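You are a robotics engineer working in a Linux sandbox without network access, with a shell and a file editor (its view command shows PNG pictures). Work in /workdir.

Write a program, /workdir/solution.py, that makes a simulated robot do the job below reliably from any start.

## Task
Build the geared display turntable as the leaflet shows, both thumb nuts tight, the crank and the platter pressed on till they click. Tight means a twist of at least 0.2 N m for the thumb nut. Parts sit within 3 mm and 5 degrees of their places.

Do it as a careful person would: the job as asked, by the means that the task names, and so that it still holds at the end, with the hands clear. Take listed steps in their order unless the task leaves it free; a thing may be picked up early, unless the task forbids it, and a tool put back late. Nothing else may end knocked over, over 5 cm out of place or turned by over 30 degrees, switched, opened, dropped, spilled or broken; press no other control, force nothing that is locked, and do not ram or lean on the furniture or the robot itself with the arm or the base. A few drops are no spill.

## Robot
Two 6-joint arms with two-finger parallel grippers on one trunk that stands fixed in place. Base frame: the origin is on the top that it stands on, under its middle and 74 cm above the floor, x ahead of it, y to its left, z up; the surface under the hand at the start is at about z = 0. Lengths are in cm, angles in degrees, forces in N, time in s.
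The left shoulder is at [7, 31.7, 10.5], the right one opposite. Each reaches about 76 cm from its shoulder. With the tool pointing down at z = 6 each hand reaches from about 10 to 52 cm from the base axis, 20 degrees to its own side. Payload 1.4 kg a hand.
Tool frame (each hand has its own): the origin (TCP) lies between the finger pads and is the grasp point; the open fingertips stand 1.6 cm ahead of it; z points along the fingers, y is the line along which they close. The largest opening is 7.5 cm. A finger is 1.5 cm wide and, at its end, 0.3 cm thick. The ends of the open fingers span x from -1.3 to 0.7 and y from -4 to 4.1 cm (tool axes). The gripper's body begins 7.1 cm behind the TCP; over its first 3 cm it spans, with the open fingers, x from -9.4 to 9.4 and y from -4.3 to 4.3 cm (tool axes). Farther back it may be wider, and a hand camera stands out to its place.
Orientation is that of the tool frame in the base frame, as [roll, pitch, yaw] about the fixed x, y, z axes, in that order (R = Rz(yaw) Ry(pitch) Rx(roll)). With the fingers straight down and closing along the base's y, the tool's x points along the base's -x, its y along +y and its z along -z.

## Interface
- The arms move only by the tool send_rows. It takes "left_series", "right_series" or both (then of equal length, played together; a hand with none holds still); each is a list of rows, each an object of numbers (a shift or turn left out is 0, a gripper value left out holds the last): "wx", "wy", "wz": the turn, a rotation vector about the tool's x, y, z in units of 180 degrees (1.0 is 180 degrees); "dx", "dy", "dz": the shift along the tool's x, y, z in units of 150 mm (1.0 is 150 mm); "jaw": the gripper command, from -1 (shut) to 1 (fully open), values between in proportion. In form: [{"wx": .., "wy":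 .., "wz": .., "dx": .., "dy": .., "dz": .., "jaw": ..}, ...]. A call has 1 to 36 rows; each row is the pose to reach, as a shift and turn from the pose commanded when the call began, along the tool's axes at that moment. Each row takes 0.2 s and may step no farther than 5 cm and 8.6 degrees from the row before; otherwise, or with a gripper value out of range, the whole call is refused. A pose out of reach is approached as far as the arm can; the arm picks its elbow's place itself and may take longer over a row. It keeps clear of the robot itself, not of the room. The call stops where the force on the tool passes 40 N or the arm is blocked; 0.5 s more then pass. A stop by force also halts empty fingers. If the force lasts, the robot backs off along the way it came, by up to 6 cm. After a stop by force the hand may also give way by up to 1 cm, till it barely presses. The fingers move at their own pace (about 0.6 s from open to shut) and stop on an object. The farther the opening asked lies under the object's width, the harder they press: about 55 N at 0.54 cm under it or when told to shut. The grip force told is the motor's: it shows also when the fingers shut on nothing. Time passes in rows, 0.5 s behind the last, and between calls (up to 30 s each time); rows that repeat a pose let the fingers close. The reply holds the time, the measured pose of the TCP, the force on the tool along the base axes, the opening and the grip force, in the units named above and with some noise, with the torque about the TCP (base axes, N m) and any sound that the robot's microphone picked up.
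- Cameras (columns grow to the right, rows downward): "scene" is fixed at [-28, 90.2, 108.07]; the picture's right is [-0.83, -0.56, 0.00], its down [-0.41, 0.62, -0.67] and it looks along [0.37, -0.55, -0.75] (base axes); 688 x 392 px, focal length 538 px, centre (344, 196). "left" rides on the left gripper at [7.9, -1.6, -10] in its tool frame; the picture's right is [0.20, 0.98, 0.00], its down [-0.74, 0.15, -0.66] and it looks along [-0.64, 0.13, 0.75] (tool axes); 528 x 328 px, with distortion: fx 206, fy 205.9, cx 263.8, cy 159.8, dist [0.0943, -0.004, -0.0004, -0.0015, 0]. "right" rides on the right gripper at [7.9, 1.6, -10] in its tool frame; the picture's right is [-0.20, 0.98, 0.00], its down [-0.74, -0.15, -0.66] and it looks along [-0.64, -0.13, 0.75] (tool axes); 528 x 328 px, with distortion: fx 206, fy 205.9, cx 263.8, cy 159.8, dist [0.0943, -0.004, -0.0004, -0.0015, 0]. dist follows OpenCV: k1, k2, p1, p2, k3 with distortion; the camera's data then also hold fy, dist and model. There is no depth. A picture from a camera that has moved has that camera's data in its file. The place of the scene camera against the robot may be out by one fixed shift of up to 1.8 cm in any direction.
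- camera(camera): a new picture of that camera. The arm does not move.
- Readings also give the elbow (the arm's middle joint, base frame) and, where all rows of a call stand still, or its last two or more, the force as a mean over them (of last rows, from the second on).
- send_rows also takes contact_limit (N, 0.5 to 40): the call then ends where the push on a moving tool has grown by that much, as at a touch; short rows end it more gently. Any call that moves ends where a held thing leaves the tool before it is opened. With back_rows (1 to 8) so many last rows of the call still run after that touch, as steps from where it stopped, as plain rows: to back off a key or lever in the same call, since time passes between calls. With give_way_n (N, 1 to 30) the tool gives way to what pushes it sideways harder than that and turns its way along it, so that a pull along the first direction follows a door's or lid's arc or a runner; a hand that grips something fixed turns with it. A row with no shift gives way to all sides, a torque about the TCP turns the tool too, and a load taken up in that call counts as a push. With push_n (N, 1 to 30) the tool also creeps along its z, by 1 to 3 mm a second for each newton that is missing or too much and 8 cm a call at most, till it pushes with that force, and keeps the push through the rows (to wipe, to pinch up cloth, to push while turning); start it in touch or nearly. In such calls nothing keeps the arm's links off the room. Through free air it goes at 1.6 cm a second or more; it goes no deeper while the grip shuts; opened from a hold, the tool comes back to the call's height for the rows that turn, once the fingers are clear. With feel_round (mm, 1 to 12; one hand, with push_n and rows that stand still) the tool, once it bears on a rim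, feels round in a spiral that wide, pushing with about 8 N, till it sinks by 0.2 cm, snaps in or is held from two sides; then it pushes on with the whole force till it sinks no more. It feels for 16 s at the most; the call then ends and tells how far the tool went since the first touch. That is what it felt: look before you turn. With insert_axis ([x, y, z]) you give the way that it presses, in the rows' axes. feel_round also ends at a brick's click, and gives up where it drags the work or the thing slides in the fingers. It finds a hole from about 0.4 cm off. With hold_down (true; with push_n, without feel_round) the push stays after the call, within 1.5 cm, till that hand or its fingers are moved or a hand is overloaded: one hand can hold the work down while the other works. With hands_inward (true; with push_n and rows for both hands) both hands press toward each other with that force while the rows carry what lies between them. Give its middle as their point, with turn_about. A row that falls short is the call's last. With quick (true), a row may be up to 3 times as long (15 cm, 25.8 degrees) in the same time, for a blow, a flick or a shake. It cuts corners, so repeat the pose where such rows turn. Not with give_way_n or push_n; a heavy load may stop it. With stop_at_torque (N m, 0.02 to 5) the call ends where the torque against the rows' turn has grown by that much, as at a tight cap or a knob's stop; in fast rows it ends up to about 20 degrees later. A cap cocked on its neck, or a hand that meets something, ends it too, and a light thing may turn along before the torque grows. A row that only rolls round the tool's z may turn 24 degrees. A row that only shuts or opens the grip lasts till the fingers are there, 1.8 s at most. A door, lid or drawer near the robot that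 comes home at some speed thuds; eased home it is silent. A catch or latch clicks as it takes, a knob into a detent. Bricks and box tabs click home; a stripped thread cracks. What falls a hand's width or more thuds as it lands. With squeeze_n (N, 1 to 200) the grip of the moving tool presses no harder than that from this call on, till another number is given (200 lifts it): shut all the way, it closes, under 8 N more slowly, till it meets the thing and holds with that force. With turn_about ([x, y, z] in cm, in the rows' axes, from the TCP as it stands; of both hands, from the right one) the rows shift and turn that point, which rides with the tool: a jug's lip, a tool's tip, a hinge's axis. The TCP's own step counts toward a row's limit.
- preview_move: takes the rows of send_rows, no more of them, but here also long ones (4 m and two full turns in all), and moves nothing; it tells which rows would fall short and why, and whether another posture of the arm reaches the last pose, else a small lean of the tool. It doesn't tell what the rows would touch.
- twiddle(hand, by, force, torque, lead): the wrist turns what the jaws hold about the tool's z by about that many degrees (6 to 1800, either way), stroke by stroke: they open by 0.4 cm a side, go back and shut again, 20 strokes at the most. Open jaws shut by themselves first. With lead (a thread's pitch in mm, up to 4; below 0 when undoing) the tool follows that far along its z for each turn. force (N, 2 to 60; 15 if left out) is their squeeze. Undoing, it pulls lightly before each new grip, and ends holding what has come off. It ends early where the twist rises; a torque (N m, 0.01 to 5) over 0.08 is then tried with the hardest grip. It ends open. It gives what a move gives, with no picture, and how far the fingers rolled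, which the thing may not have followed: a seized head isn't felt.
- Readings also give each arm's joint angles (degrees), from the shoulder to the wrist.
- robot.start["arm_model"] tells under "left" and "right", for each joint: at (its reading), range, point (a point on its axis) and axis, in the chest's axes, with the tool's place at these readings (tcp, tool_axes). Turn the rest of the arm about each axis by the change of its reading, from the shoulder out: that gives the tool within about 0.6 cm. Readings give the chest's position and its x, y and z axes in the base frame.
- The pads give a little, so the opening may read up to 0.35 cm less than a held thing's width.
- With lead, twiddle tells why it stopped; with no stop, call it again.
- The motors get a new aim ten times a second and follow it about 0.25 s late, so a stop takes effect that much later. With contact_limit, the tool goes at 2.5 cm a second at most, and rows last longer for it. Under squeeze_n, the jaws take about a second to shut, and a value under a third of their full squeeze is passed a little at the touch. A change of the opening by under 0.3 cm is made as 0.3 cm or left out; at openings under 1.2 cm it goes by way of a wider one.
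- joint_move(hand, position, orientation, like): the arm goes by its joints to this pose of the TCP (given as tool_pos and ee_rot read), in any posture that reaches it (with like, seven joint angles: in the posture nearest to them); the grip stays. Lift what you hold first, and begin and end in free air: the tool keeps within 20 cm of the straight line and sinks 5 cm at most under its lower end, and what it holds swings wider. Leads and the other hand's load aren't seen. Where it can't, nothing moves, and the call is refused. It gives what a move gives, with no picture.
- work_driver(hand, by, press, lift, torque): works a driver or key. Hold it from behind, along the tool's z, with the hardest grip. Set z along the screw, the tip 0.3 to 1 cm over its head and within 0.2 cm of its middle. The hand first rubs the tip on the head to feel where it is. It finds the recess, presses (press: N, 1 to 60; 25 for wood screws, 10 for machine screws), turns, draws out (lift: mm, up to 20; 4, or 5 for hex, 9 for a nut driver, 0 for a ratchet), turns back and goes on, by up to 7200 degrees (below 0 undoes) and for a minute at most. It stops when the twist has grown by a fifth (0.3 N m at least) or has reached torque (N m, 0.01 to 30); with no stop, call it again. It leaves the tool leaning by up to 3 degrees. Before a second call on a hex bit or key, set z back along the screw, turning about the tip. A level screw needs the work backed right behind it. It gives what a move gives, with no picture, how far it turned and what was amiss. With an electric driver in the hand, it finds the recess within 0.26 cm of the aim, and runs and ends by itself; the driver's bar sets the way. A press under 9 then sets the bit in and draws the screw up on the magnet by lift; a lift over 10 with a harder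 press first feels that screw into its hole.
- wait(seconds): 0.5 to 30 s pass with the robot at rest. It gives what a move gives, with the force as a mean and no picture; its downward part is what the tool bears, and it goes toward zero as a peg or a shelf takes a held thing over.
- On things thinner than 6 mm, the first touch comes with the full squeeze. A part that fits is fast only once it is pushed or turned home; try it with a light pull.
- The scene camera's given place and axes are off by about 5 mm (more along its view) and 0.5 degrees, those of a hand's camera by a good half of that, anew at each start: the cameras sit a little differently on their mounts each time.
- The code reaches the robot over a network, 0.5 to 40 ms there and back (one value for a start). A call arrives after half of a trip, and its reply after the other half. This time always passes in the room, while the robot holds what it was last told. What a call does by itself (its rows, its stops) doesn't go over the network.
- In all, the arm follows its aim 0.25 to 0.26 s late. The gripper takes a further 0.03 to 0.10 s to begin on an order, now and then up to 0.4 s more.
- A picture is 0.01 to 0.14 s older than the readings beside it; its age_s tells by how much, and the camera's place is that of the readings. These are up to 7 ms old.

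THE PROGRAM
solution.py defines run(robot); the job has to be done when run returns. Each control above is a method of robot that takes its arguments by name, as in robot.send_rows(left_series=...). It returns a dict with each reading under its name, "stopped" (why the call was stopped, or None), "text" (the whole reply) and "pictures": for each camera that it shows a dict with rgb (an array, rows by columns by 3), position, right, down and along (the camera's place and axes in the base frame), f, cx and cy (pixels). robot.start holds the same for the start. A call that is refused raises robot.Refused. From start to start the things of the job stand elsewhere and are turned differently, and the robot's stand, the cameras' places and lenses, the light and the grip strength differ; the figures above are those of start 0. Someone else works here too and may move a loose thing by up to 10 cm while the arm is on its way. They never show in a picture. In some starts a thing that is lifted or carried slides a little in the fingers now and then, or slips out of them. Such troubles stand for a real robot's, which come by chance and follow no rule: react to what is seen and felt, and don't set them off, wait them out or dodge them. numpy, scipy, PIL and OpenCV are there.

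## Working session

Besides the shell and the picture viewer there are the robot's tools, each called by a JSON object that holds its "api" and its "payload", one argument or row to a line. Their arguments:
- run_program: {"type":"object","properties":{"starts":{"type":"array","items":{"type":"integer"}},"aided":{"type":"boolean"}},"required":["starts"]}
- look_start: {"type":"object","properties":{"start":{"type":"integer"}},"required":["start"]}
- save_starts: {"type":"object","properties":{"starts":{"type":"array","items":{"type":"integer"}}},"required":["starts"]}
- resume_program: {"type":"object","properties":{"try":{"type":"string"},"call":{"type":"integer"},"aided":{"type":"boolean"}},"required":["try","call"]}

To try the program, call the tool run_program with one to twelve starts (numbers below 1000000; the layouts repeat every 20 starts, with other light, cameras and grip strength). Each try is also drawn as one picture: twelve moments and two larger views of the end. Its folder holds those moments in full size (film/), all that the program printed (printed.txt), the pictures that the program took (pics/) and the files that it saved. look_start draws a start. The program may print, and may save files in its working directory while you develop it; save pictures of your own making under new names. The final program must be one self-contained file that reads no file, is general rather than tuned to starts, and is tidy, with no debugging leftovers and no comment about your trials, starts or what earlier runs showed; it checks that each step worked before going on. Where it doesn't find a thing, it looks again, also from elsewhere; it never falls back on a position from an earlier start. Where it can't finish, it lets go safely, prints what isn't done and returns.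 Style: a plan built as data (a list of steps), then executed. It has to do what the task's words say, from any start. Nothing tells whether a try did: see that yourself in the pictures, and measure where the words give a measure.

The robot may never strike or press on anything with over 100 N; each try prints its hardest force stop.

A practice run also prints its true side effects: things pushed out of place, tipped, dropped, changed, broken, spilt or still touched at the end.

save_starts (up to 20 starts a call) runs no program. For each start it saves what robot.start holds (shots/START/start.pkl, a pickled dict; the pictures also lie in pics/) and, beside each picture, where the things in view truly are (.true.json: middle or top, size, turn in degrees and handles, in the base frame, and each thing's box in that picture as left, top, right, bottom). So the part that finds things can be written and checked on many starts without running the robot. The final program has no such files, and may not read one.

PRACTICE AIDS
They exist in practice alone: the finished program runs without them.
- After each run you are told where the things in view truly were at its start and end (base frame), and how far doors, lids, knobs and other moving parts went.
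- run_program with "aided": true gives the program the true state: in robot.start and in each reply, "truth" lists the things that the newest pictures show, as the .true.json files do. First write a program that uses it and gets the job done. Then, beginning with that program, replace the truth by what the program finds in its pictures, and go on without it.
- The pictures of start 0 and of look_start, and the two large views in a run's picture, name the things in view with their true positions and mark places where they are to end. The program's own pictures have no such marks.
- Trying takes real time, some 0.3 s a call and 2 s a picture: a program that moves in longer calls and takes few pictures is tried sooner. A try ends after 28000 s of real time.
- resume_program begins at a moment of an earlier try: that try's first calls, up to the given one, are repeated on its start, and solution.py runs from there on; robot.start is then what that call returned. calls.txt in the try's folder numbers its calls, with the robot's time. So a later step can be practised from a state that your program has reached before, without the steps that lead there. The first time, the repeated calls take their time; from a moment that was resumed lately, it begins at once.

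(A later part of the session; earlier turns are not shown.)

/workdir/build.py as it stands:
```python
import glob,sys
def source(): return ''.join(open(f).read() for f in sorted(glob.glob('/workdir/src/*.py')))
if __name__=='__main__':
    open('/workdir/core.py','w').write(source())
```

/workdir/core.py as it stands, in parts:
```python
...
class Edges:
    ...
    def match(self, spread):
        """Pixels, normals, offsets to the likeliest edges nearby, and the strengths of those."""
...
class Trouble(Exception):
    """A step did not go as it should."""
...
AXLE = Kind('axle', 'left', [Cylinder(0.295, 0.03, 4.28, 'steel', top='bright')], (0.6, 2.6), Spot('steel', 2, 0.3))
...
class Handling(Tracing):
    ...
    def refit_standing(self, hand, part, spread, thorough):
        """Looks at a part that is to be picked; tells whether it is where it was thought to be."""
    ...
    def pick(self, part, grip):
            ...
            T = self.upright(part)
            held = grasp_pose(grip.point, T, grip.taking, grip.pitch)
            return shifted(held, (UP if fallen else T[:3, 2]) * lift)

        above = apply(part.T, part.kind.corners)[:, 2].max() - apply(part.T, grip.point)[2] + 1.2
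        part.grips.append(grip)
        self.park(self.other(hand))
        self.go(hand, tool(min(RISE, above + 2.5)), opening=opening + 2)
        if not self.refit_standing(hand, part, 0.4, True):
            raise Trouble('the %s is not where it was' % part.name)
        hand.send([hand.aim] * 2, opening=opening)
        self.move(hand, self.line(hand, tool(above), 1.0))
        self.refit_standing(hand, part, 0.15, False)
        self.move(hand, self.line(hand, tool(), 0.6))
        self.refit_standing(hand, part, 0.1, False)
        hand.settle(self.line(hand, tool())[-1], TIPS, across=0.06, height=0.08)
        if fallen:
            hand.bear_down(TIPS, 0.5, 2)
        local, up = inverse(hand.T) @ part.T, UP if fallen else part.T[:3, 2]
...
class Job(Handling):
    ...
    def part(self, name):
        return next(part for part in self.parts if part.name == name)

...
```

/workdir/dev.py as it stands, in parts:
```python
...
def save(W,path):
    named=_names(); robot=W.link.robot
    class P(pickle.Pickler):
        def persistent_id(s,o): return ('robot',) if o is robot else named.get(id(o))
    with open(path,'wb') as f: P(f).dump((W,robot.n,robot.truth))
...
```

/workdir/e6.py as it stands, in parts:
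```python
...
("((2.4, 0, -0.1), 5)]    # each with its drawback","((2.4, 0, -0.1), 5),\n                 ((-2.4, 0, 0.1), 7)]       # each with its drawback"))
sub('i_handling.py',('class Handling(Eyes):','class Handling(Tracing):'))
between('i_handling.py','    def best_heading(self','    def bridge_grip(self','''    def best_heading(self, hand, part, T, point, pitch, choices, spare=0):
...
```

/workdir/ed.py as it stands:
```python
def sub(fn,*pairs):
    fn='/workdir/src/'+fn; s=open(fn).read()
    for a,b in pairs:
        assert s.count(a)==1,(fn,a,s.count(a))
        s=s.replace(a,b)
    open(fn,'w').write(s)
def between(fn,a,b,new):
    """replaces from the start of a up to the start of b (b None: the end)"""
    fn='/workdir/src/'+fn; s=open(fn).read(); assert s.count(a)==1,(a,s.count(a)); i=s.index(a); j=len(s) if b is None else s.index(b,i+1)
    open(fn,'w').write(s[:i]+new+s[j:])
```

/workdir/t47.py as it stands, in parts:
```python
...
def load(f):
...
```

View /workdir/v/sheet.png

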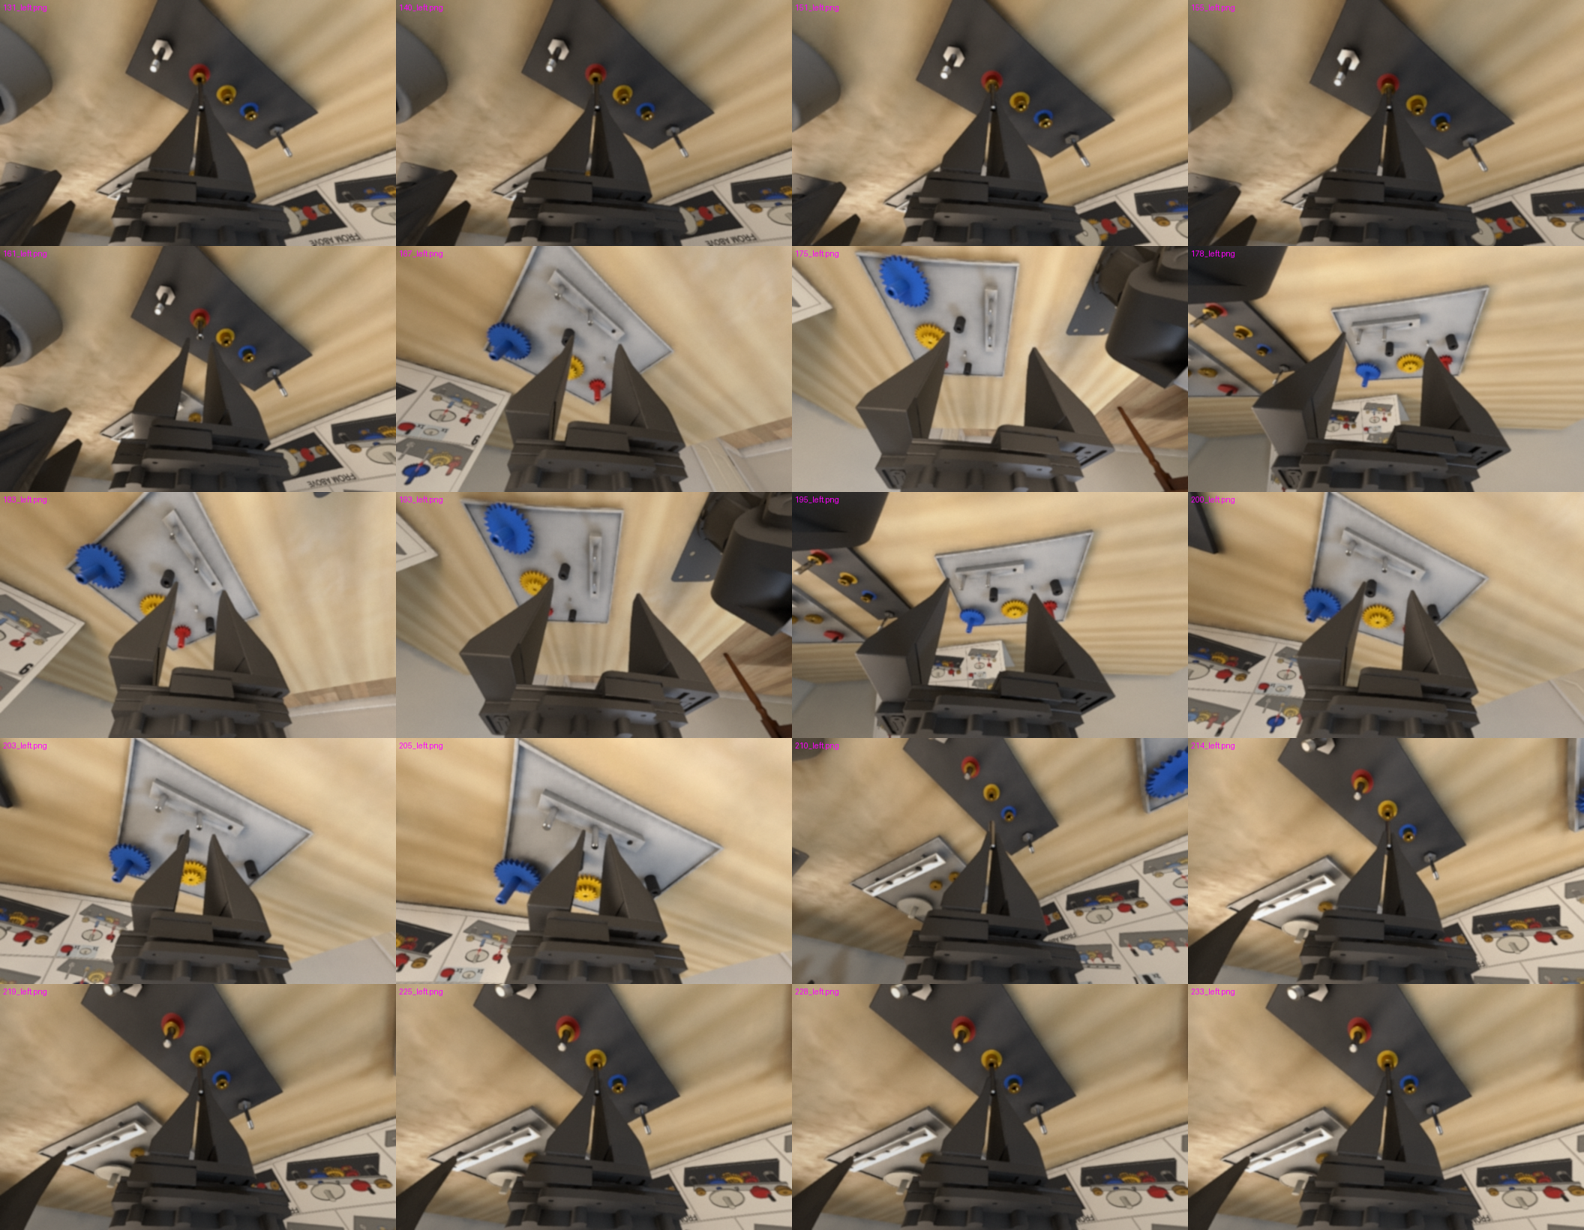

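```bash
cd /workdir; cat > retry_find.py <<'E'
import sys,glob,os,re,json
import numpy as np
d=sys.argv[1]
num=lambda f:int(re.match(r'\d+',os.path.basename(f)).group())
for f in sorted(glob.glob('runs/%s/pics/*.json'%d),key=num):
    j=json.load(open(f))
    if int(sys.argv[2])<=num(f)<=int(sys.argv[3]): print(os.path.basename(f)[:-5],np.round(j['position'],0),end='; ')
E
python retry_find.py 043_start215 640 860; echo; python retry_find.py 043_start216 640 860; echo; python retry_find.py 043_start217 640 860
```

```text
640_left [11.  0. 12.]; 643_right [ 37. -12.  22.]; 644_left [11.  0. 12.]; 651_right [ 37. -12.  22.]; 652_left [11. -0. 11.]; 656_right [ 37. -12.  22.]; 657_left [11. -0. 14.]; 669_right [ 14. -24.  17.]; 678_right [ 16. -36.  22.]; 680_right [ 10. -14.  23.]; 683_right [ 19. -22.  17.]; 686_right [ 19. -22.  14.]; 688_right [ 19. -22.  12.]; 705_right [10. -4. 24.]; 708_left [18. 33.  9.]; 709_right [10. -4. 19.]; 718_left [18. 33.  9.]; 719_right [10. -5. 18.]; 731_left [18. 33.  8.]; 732_right [10. -5. 17.]; 735_left [18. 33.  8.]; 736_right [10. -5. 17.]; 739_left [18. 33.  8.]; 740_right [10. -5. 17.]; 744_left [18. 33.  8.]; 745_right [10. -5. 17.]; 748_left [18. 33.  8.]; 749_right [10. -5. 18.]; 759_left [18. 33.  8.]; 760_right [10. -5. 17.]; 765_left [18. 33.  8.]; 766_right [10. -5. 17.]; 770_left [18. 33.  8.]; 771_right [10. -4. 17.]; 773_left [18. 33.  8.]; 774_right [10. -4. 18.]; 780_left [18. 33.  8.]; 781_right [10. -5. 17.]; 783_left [18. 33.  8.]; 784_right [10. -5. 17.]; 788_left [18. 33.  8.]; 789_right [10. -5. 17.]; 794_left [18. 33.  8.]; 795_right [10. -4. 17.]; 798_left [18. 33.  8.]; 799_right [10. -4. 17.]; 804_left [18. 33.  8.]; 805_right [10. -4. 20.]; 808_right [24.  3. 17.]; 810_right [24.  3. 15.]; 819_right [24.  3.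 15.]; 825_right [24.  3. 15.]; 831_right [24.  3. 15.]; 836_right [24.  3. 15.]; 843_right [24.  3. 15.]; 849_right [24.  3. 15.]; 855_right [23.  3. 15.]; 860_right [24.  3. 15.]; 
644_left [ 4. 15. 10.]; 645_right [22.  4. 18.]; 659_left [ 4. 15. 10.]; 660_right [23.  4. 18.]; 677_left [ 4. 15. 10.]; 678_right [23.  4. 17.]; 681_left [ 4. 15. 10.]; 682_right [23.  4. 17.]; 688_left [ 4. 15. 10.]; 689_right [23.  4. 17.]; 696_left [ 4. 15. 10.]; 697_right [23.  4. 17.]; 703_left [ 4. 15. 10.]; 704_right [23.  4. 17.]; 710_left [ 4. 15. 10.]; 711_right [23.  4. 17.]; 717_left [ 4. 15. 10.]; 718_right [23.  4. 16.]; 725_left [ 4. 15. 10.]; 726_right [23.  4. 16.]; 730_left [ 4. 15. 10.]; 731_right [23.  4. 19.]; 735_right [ 21. -21.  17.]; 743_right [ 13. -24.  26.]; 745_right [ 16. -30.  26.]; 747_right [ 15. -10.  25.]; 751_right [ 20. -25.  18.]; 754_right [ 20. -25.  15.]; 756_right [ 20. -25.  13.]; 762_right [31.  7. 24.]; 765_left [ 6. 13.  9.]; 766_right [32.  8. 19.]; 774_left [ 6. 13.  9.]; 775_right [31.  8. 18.]; 779_left [ 6. 13.  9.]; 780_right [31.  9. 17.]; 783_left [ 6. 13.  9.]; 784_right [31.  9. 17.]; 786_left [ 6. 13.  9.]; 787_right [31.  9. 17.]; 791_left [ 6. 13.  9.]; 792_right [31.  9. 17.]; 795_left [ 5. 13.  9.]; 796_right [31.  9. 16.]; 800_left [ 5. 13.  9.]; 801_right [31.  9. 19.]; 805_right [40. -8. 17.]; 807_right [40. -8. 15.]; 815_right [40. -7. 15.]; 821_right [40. -7. 15.]; 828_right [40. -7. 15.]; 835_right [40. -7. 15.]; 842_right [40. -7. 16.]; 848_right [40. -7. 15.]; 854_right [40. -7. 15.]; 859_right [40. -7. 15.]; 
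641_left [32. 17. 20.]; 644_right [ 5. -9. 14.]; 645_left [32. 17. 17.]; 647_right [ 5. -9. 14.]; 648_left [31. 17. 16.]; 662_right [ 5. -9. 13.]; 663_left [31. 17. 16.]; 674_right [ 5. -9. 13.]; 675_left [31. 17. 16.]; 684_right [ 5. -9. 13.]; 685_left [31. 17. 16.]; 688_right [ 5. -9. 13.]; 689_left [31. 16. 15.]; 690_right [ 5. -9. 13.]; 691_left [31. 16. 15.]; 699_right [ 5. -9. 13.]; 700_left [31. 17. 15.]; 703_right [ 5. -9. 13.]; 704_left [31. 17. 15.]; 706_right [ 5. -9. 13.]; 707_left [31. 17. 15.]; 710_right [ 5. -9. 13.]; 711_left [31. 16. 14.]; 719_right [ 5. -9. 13.]; 720_left [32. 16. 13.]; 724_right [ 5. -9. 13.]; 725_left [32. 16. 16.]; 735_right [ 17. -23.  14.]; 743_right [ 12. -24.  24.]; 745_right [ 21. -34.  24.]; 748_right [ 15. -11.  25.]; 755_right [ 16. -36.  14.]; 758_right [ 16. -36.  11.]; 760_right [ 16. -36.   9.]; 766_right [24.  4. 20.]; 769_left [21. 36.  8.]; 770_right [24.  4. 16.]; 778_left [21. 36.  8.]; 779_right [24.  4. 15.]; 793_left [21. 36.  8.]; 794_right [24.  4. 15.]; 800_left [21. 36.  8.]; 801_right [24.  4. 15.]; 809_left [21. 36.  8.]; 810_right [24.  4. 15.]; 816_left [21. 36.  8.]; 817_right [24.  4. 14.]; 821_left [21. 36.  8.]; 822_right [24.  4. 14.]; 827_left [21. 36.  8.]; 828_right [24.  4. 17.]; 832_left [27.  3. 17.]; 834_left [27.  3. 15.]; 840_left [27.  3. 15.]; 847_left [27.  3. 15.]; 852_left [27.  3. 15.]; 858_left [27.  3. 15.]; 
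```

```bash
cd /workdir; python - <<'E'
from PIL import Image, ImageDraw
import glob,os,re
num=lambda f:int(re.match(r'\d+',os.path.basename(f)).group())
rows=[('215',[None,669,678,683]),('216',[None,735,743,751]),('217',[None,735,743,755])]
sheet=Image.new('RGB',(396*4,246*3))
for r,(s,ks) in enumerate(rows):
    for c,k in enumerate(ks):
        if k is None:
            p=[f for f in sorted(glob.glob('runs/043_start%s/pics/*right.png'%s),key=num) if num(f)<76]
            f=p[-3]
        else: f='runs/043_start%s/pics/%03d_right.png'%(s,k)
        im=Image.open(f).convert('RGB'); ImageDraw.Draw(im).text((4,4),s+' '+os.path.basename(f),fill=(255,0,255))
        sheet.paste(im.resize((396,246)),(c*396,r*246))
sheet.save('v/sheet.png')
E
```

```text
(no output)
```

View /workdir/v/sheet.png

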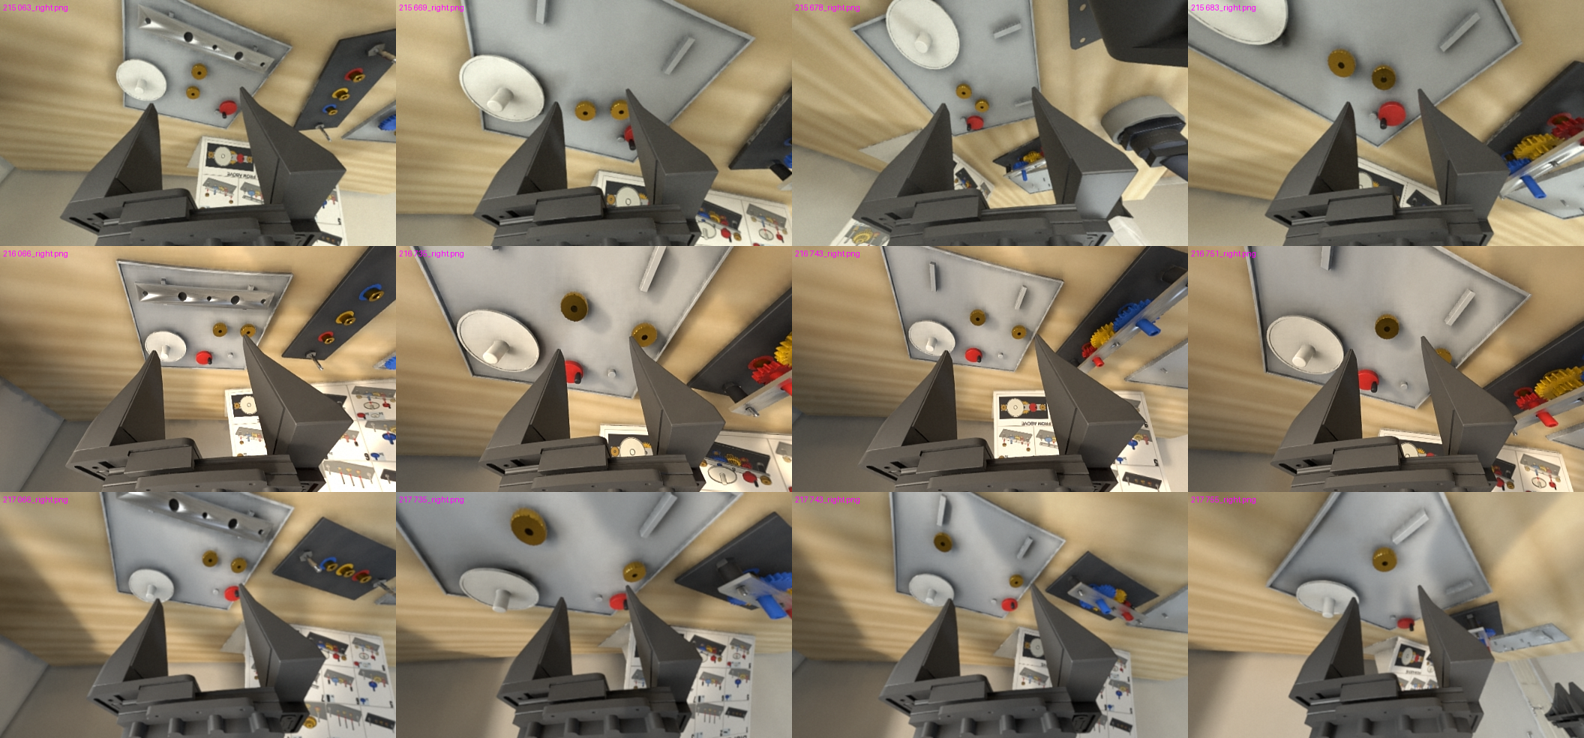

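```bash
cd /workdir; for d in runs/030_* runs/037_* runs/041_* runs/043_*; do t=$(grep -h "^[a-z ]*: " $d/printed.txt | grep -v "^t=" | cut -c1-80 | tr '\n' '|'); echo "$(basename $d) ${t:0:260}"; done; cat src/f_belief.py | sed -n 1,224p
```

```text
030_core.py 
030_start70 
030_start71 
030_start72 
030_start73 
030_start74 
030_start75 second spacer: the left hand was stopped: out of reach|second spacer: the left hand was stopped: stopped in row 3 (left hand): the arm |second spacer: the left hand was stopped: out of reach|second spacer: the left hand was stopped: out of reach|second spacer:
030_start76 
030_start77 bridge: the bridge does not go down|
030_start78 
030_start79 
037_start140 red axle: the left hand was stopped: stopped in row 10 (left hand): the held thi|first thumb nut: the robot refused a move: row 10 goes too far|first thumb nut: the robot refused a move: row 10 goes too far|first thumb nut: the robot refused a move: row 10 goe
037_start141 platter: the platter is not where it was|
037_start142 
037_start143 second thumb nut: the second thumb nut is not where it was|
037_start144 
037_start145 yellow axle: the yellow axle does not go on|yellow axle: the yellow axle does not go on|yellow axle: the yellow axle does not go on|yellow axle: the yellow axle does not go on|yellow axle: the yellow axle does not go on|yellow axle: the yellow axle does not go
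037_start146 
037_start147 
037_start148 bridge: the robot refused a move: row 10 goes too far|crank: the crank is not where it was|
037_start149 crank: the crank is not where it was|
041_start150 
041_start151 second spacer: the second spacer is not where it was|
041_start152 red axle: the red axle is not where it was|first thumb nut: the first thumb nut is not where it was|
041_start153 
041_start154 
041_start155 
041_start156 
041_start157 bridge: the bridge does not go down|
041_start158 
041_start159 
041_start160 red axle: the red axle does not go on|
041_start165 
043_start210 yellow axle: the yellow axle is not where it was|yellow axle: the yellow axle is not where it was|
043_start211 
043_start212 
043_start213 
043_start214 
043_start215 first thumb nut: the first thumb nut is not where it was|
043_start216 yellow axle: the yellow axle is not where it was|first thumb nut: the first thumb nut is not where it was|
043_start217 first thumb nut: the first thumb nut is not where it was|
043_start218 
043_start219 
043_start220 
043_start221 


# ---------------------------------------------------------------- where things truly are

class Belief:
    """Kalman filter over what the arms' readings miss and where the base and trays stand."""

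    def __init__(self):
        self.x, self.P = np.zeros(0), np.zeros((0, 0))

    def add(self, mean, deviation):
        mean, deviation = np.broadcast_arrays(mean, deviation)
        self.x, self.P = np.r_[self.x, mean], block_diag(self.P, np.diag(deviation ** 2.0))
        return slice(len(self.x) - len(mean), len(self.x))

    def reset(self, where, mean, covariance):
        self.x[where], self.P[where], self.P[:, where] = mean, 0, 0
        self.P[where, where] = covariance

    def loosen(self, where, deviation):
        self.P[where, where] += np.diag(np.square(deviation))

    def fade(self, where, keep, deviation):
        self.x[where] *= keep
        self.P[where] *= keep[:, None]
        self.P[:, where] *= keep
        self.loosen(where, deviation * np.sqrt(1 - keep ** 2))

    def update(self, observe, noise):
        """observe() gives the miss of a measurement and its slope at the present state."""
        prior = self.x.copy()
        for _ in range(3):
            miss, H = observe()
            gain = self.P @ H.T @ np.linalg.inv(H @ self.P @ H.T + noise)
            self.x[:] = prior + gain @ (miss + H @ (self.x - prior))
        rest = np.eye(len(prior)) - gain @ H
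        self.P = rest @ self.P @ rest.T + gain @ noise @ gain.T


class Fixture:
    """The base or a tray: it stands level on the table."""

    def __init__(self, belief, bodies):
        self.belief, self.shapes, self.name = belief, bodies, bodies[0].name
        self.size = bodies[0].solids[0].corners().max(0)[:2]
        self.state, self.known, self.in_sight = belief.add(0.0, np.ones(3)), False, True

    @property
    def T(self):
        x, y, yaw = self.belief.x[self.state]
        return pose((x, y, 0), yawed(yaw))

    def bodies(self):
        return [shape.at(self.T) for shape in self.shapes]

    def beyond(self, points):
        """How far points lie outside its outline."""
        own = (np.asarray(points)[..., :2] - self.T[:2, 3]) @ self.T[:2, :2]
        return (abs(own) - self.size).max(-1)

    def may_have_moved(self, shift, degrees):
        self.belief.loosen(self.state, (shift, shift, degrees))


class Part:
    """A loose part; it rides on a fixture or in a hand. amends is what the latest pictures add to the hand's pose."""

    def __init__(self, name, kind):
        self.name, self.kind, self.carrier = name, kind, None
        self.local, self.amends, self.fitted, self.grip = np.eye(4), np.eye(4), False, None
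        self.grasped, self.share = np.eye(4), 0.0       # how it last surely lay in the fingers, and how well that fitted
        self.picked = None                              # how it lay there at first, if that is surer than pictures are
        self.posts, self.sightings = [], []             # from where it has been watched, and where it was thought to have fallen
        self.grips, self.turns = [], 0.0                # the grips tried on it, and how far it has been screwed on

    @property
    def T(self):
        return self.amends @ self.carrier.T @ self.local if self.carrier else self.local

    def put(self, T, carrier=None):
        self.carrier = carrier or self.carrier
        self.local, self.amends = inverse(self.carrier.T) @ T, np.eye(4)

    def lose(self):
        """From now on its pose only tells where it was last known to be."""
        self.local, self.carrier, self.fitted, self.turns = self.T, None, False, 0.0

    def body(self, T=None):
        return self.kind.body.at(self.T if T is None else T, self.name)


class Hand(Arm):
    """An arm in true coordinates: its readings are corrected by the belief."""

    PLAY = 0.12         # degrees that a joint lies off for no known reason
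    LOAD = (-4, 0, -14)

    def __init__(self, link, side, belief):
        self.belief, self.flank, self.way_back = belief, np.zeros(6), []
        super().__init__(link, side)
        self.lens = View(link.reading['pictures'][side])
        self.told_mount = inverse(self.chain.tool(self.q)) @ self.lens.told
        self.offsets = belief.add(0.0, np.array([1.6, 1.5, 1.5, 2.2, 2.2, 2.5]))
        self.sag = belief.add(np.array([0, 0.4, 0.6, 0.2, 0.2, 0]), np.array([0.01, 0.4, 0.6, 0.4, 0.3, 0.01]))
        self.backlash = belief.add(np.array([0.14, 0, 0, 0.05, 0.05, 0.08]), np.array([0.06, 0.04, 0.04, 0.1, 0.1, 0.1]))
        self.play = belief.add(0.0, np.full(6, self.PLAY))
        self.mounting = belief.add(0.0, np.r_[[0.3] * 3, [0.3 * DEG] * 3])
        self.pictured, self.gains = self.q.copy(), np.ones(3)

    def read(self):
        before = self.q
        super().read()
        self.flank = np.clip(self.flank + (self.q - before) / 0.15, -1, 1)

    def holds(self, kind):
        return -0.6 < self.width - kind.width < 0.3

    def lever(self, q):
        return -self.chain.jacobian(q, self.LOAD)[1][2] / DEG / 30

    def true_joints(self, q):
        x = self.belief.x
        return q + x[self.offsets] + x[self.sag] * self.lever(q) - x[self.backlash] * self.flank + x[self.play]

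    def tool(self, q):
        return self.chain.tool(self.true_joints(q))

    def room(self, q):
        """Degrees left to the nearest joint limit, as read or in truth."""
        return min(self.chain.room(q), self.chain.room(self.true_joints(q)))

    @property
    def T(self):
        return self.tool(self.q)

    @property
    def mount(self):
        return nudged(self.told_mount, self.belief.x[self.mounting])

    def joints_for(self, T, near=None):
        """The readings at which the tool is truly at T, or None."""
        if near is None:
            out = bearing(T[:3, 3] - 4.5 * T[:3, 0] - 18 * T[:3, 2] - self.shoulder)
            sign = np.sign(self.chain.axes[0, 2])
            near = np.array([sign * out, 25, 74, 75, 90, sign * wrapped(out - bearing(T[:3, 1]) + 90)])
        true = self.chain.solve(T, near)
        if true is None:
            return None
        q = 2 * true - self.true_joints(true)
        return q + true - self.true_joints(q)

    def camera(self, fixture):
        """The camera's pose, and its twist against a fixture per unit of each state."""
        T, J = self.chain.jacobian(self.true_joints(self.q), self.mount[:3, 3])
        camera, H = T @ self.mount, np.zeros((6, len(self.belief.x)))
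        H[:, self.offsets] = H[:, self.play] = J
        H[:, self.sag], H[:, self.backlash] = J * self.lever(self.q), -J * self.flank
        H[:, self.mounting] = np.kron(np.eye(2), T[:3, :3])
        H[:, fixture.state] = -np.c_[np.eye(6)[:, :2], np.r_[np.cross(UP, camera[:3, 3] - fixture.T[:3, 3]), UP] * DEG]
        return camera, H

    def picture(self):
        view = View(self.link.call('camera', camera=self.side)['pictures'][self.side])
        moved = abs(self.q - self.pictured)
        self.belief.fade(self.play, 0.98 * np.exp(-moved / 3 - moved.max() / 15), self.PLAY)
        self.pictured = self.q.copy()
        view.T, view.hand, view.width = self.T @ self.mount, self, self.width
        view.balance(self.gains)
        return view

    def elbow_room(self, q):
        """The room between the hand and its own upper arm, as the robot's guard takes it to be."""
        balls = self.balls(q, [FULL_OPENING], told=True)
        return apart(balls.hand, balls.upper_arm)

    def stretched(self, q, need):
        """The posture q, with the tool moved outward until the hand has that much room."""
        for _ in range(12):
            T = self.tool(q)
            outward = unit((T[:3, 3] - self.shoulder) * (1, 1, 0))
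            farther = self.joints_for(shifted(T, 0.7 * outward), q) if self.elbow_room(q) < need - 0.01 else None
            if farther is None:
                break
            q = farther
        return q

    def leeway(self, high, lows):
        """Asks the robot how much nearer to the shoulder, up to 1.5 cm, the hand could come at postures reached from high."""
        inward, depths = unit((self.shoulder - self.tool(lows[-1])[:3, 3]) * (1, 1, 0)), np.arange(0.5, 1.6, 0.25)
        way = [self.chain.tool(q) for q in np.linspace(self.aim, high, 5)[1:]]
        poses = [T for q in lows for T in (self.chain.tool(q), shifted(self.tool(q), -inward))]
        trials = [shifted(T, inward * depth) for depth in depths for T in poses]
        short = re.search(r'short: row ([\d, ]+)', self.link.call('preview_move', **self.series(way + trials))['text'])
        barred = [int(row) - len(way) - 1 for row in short[1].split(',') if int(row) > len(way)] if short else []
        return depths[barred[0] // len(poses)] - 0.25 if barred else depths[-1]

    def shell(self, *postures):
        """The whole arm in these postures: as it truly is, and as the robot's own guard takes it to be."""
        return [np.vstack([np.vstack([b.fingers[::5] + (0, 0, 0, 0.4), *b[1:]])
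                           for b in (self.balls(q, [FULL_OPENING], told) for q in postures)]) for told in (False, True)]

    def keeps_off(self, q, shell):
        """The room, beyond what is needed, between this arm and the other's shell."""
        return min(apart(own, other) - need for own, other, need in zip(self.shell(q), shell, (1.5, 4.8)))

    def balls(self, q, widths, told=False):
        """Balls (x, y, z, radius) that cover the fingers at these openings, the hand, the wrist and the arm."""
        T, joints, _ = self.chain.links(q if told else self.true_joints(q))
        fingers = np.vstack([(FINGER_POINTS + (0, width / 2, 0)) * (1, side, 1) for side in (-1, 1) for width in widths])
        foot = np.r_[joints[0, :2], 4]

        def along(a, b, radius):
            return np.c_[np.linspace(a, b, int(norm(b - a) / 4) + 2), np.full(int(norm(b - a) / 4) + 2, radius)]

        return Balls(np.c_[apply(T, fingers), np.zeros(len(fingers))], np.c_[apply(T, HAND_BALLS[:, :3]), HAND_BALLS[:, 3]],
                     np.vstack([along(joints[3], joints[4], 4), along(joints[4], joints[5], 4), along(joints[2], joints[3], 4.5)]),
                     np.vstack([along(foot, joints[1], 4.5), along(joints[1], joints[2], 3.3)]))


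Balls = namedtuple('Balls', 'fingers hand forearm upper_arm')


def apart(a, b):
    return (norm(a[:, None, :3] - b[:, :3]) - a[:, 3:] - b[:, 3]).min()grep: runs/030_core.py/printed.txt: Not a directory
```

```bash
cd /workdir; python - <<'E'
from ed import sub
sub('i_handling.py',("""        if not self.refit_standing(hand, part, 0.4, True):
            raise Trouble('the %s is not where it was' % part.name)
""","""        confirmed = part.kind is AXLE and not fallen and len(part.grips) > 2       # faint from here, but found again from elsewhere
        if not self.refit_standing(hand, part, 0.4, True) and not (confirmed and part.carrier.in_sight):
            raise Trouble('the %s is not where it was' % part.name)
"""))
E
python build.py; cp core.py solution.py; cp core.py old/solution_044.py; python -c "import solution"; diff old/solution_043.py solution.py
```

```text
1933c1933,1934
<         if not self.refit_standing(hand, part, 0.4, True):
---
>         confirmed = part.kind is AXLE and not fallen and len(part.grips) > 2       # faint from here, but found again from elsewhere
>         if not self.refit_standing(hand, part, 0.4, True) and not (confirmed and part.carrier.in_sight):
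```

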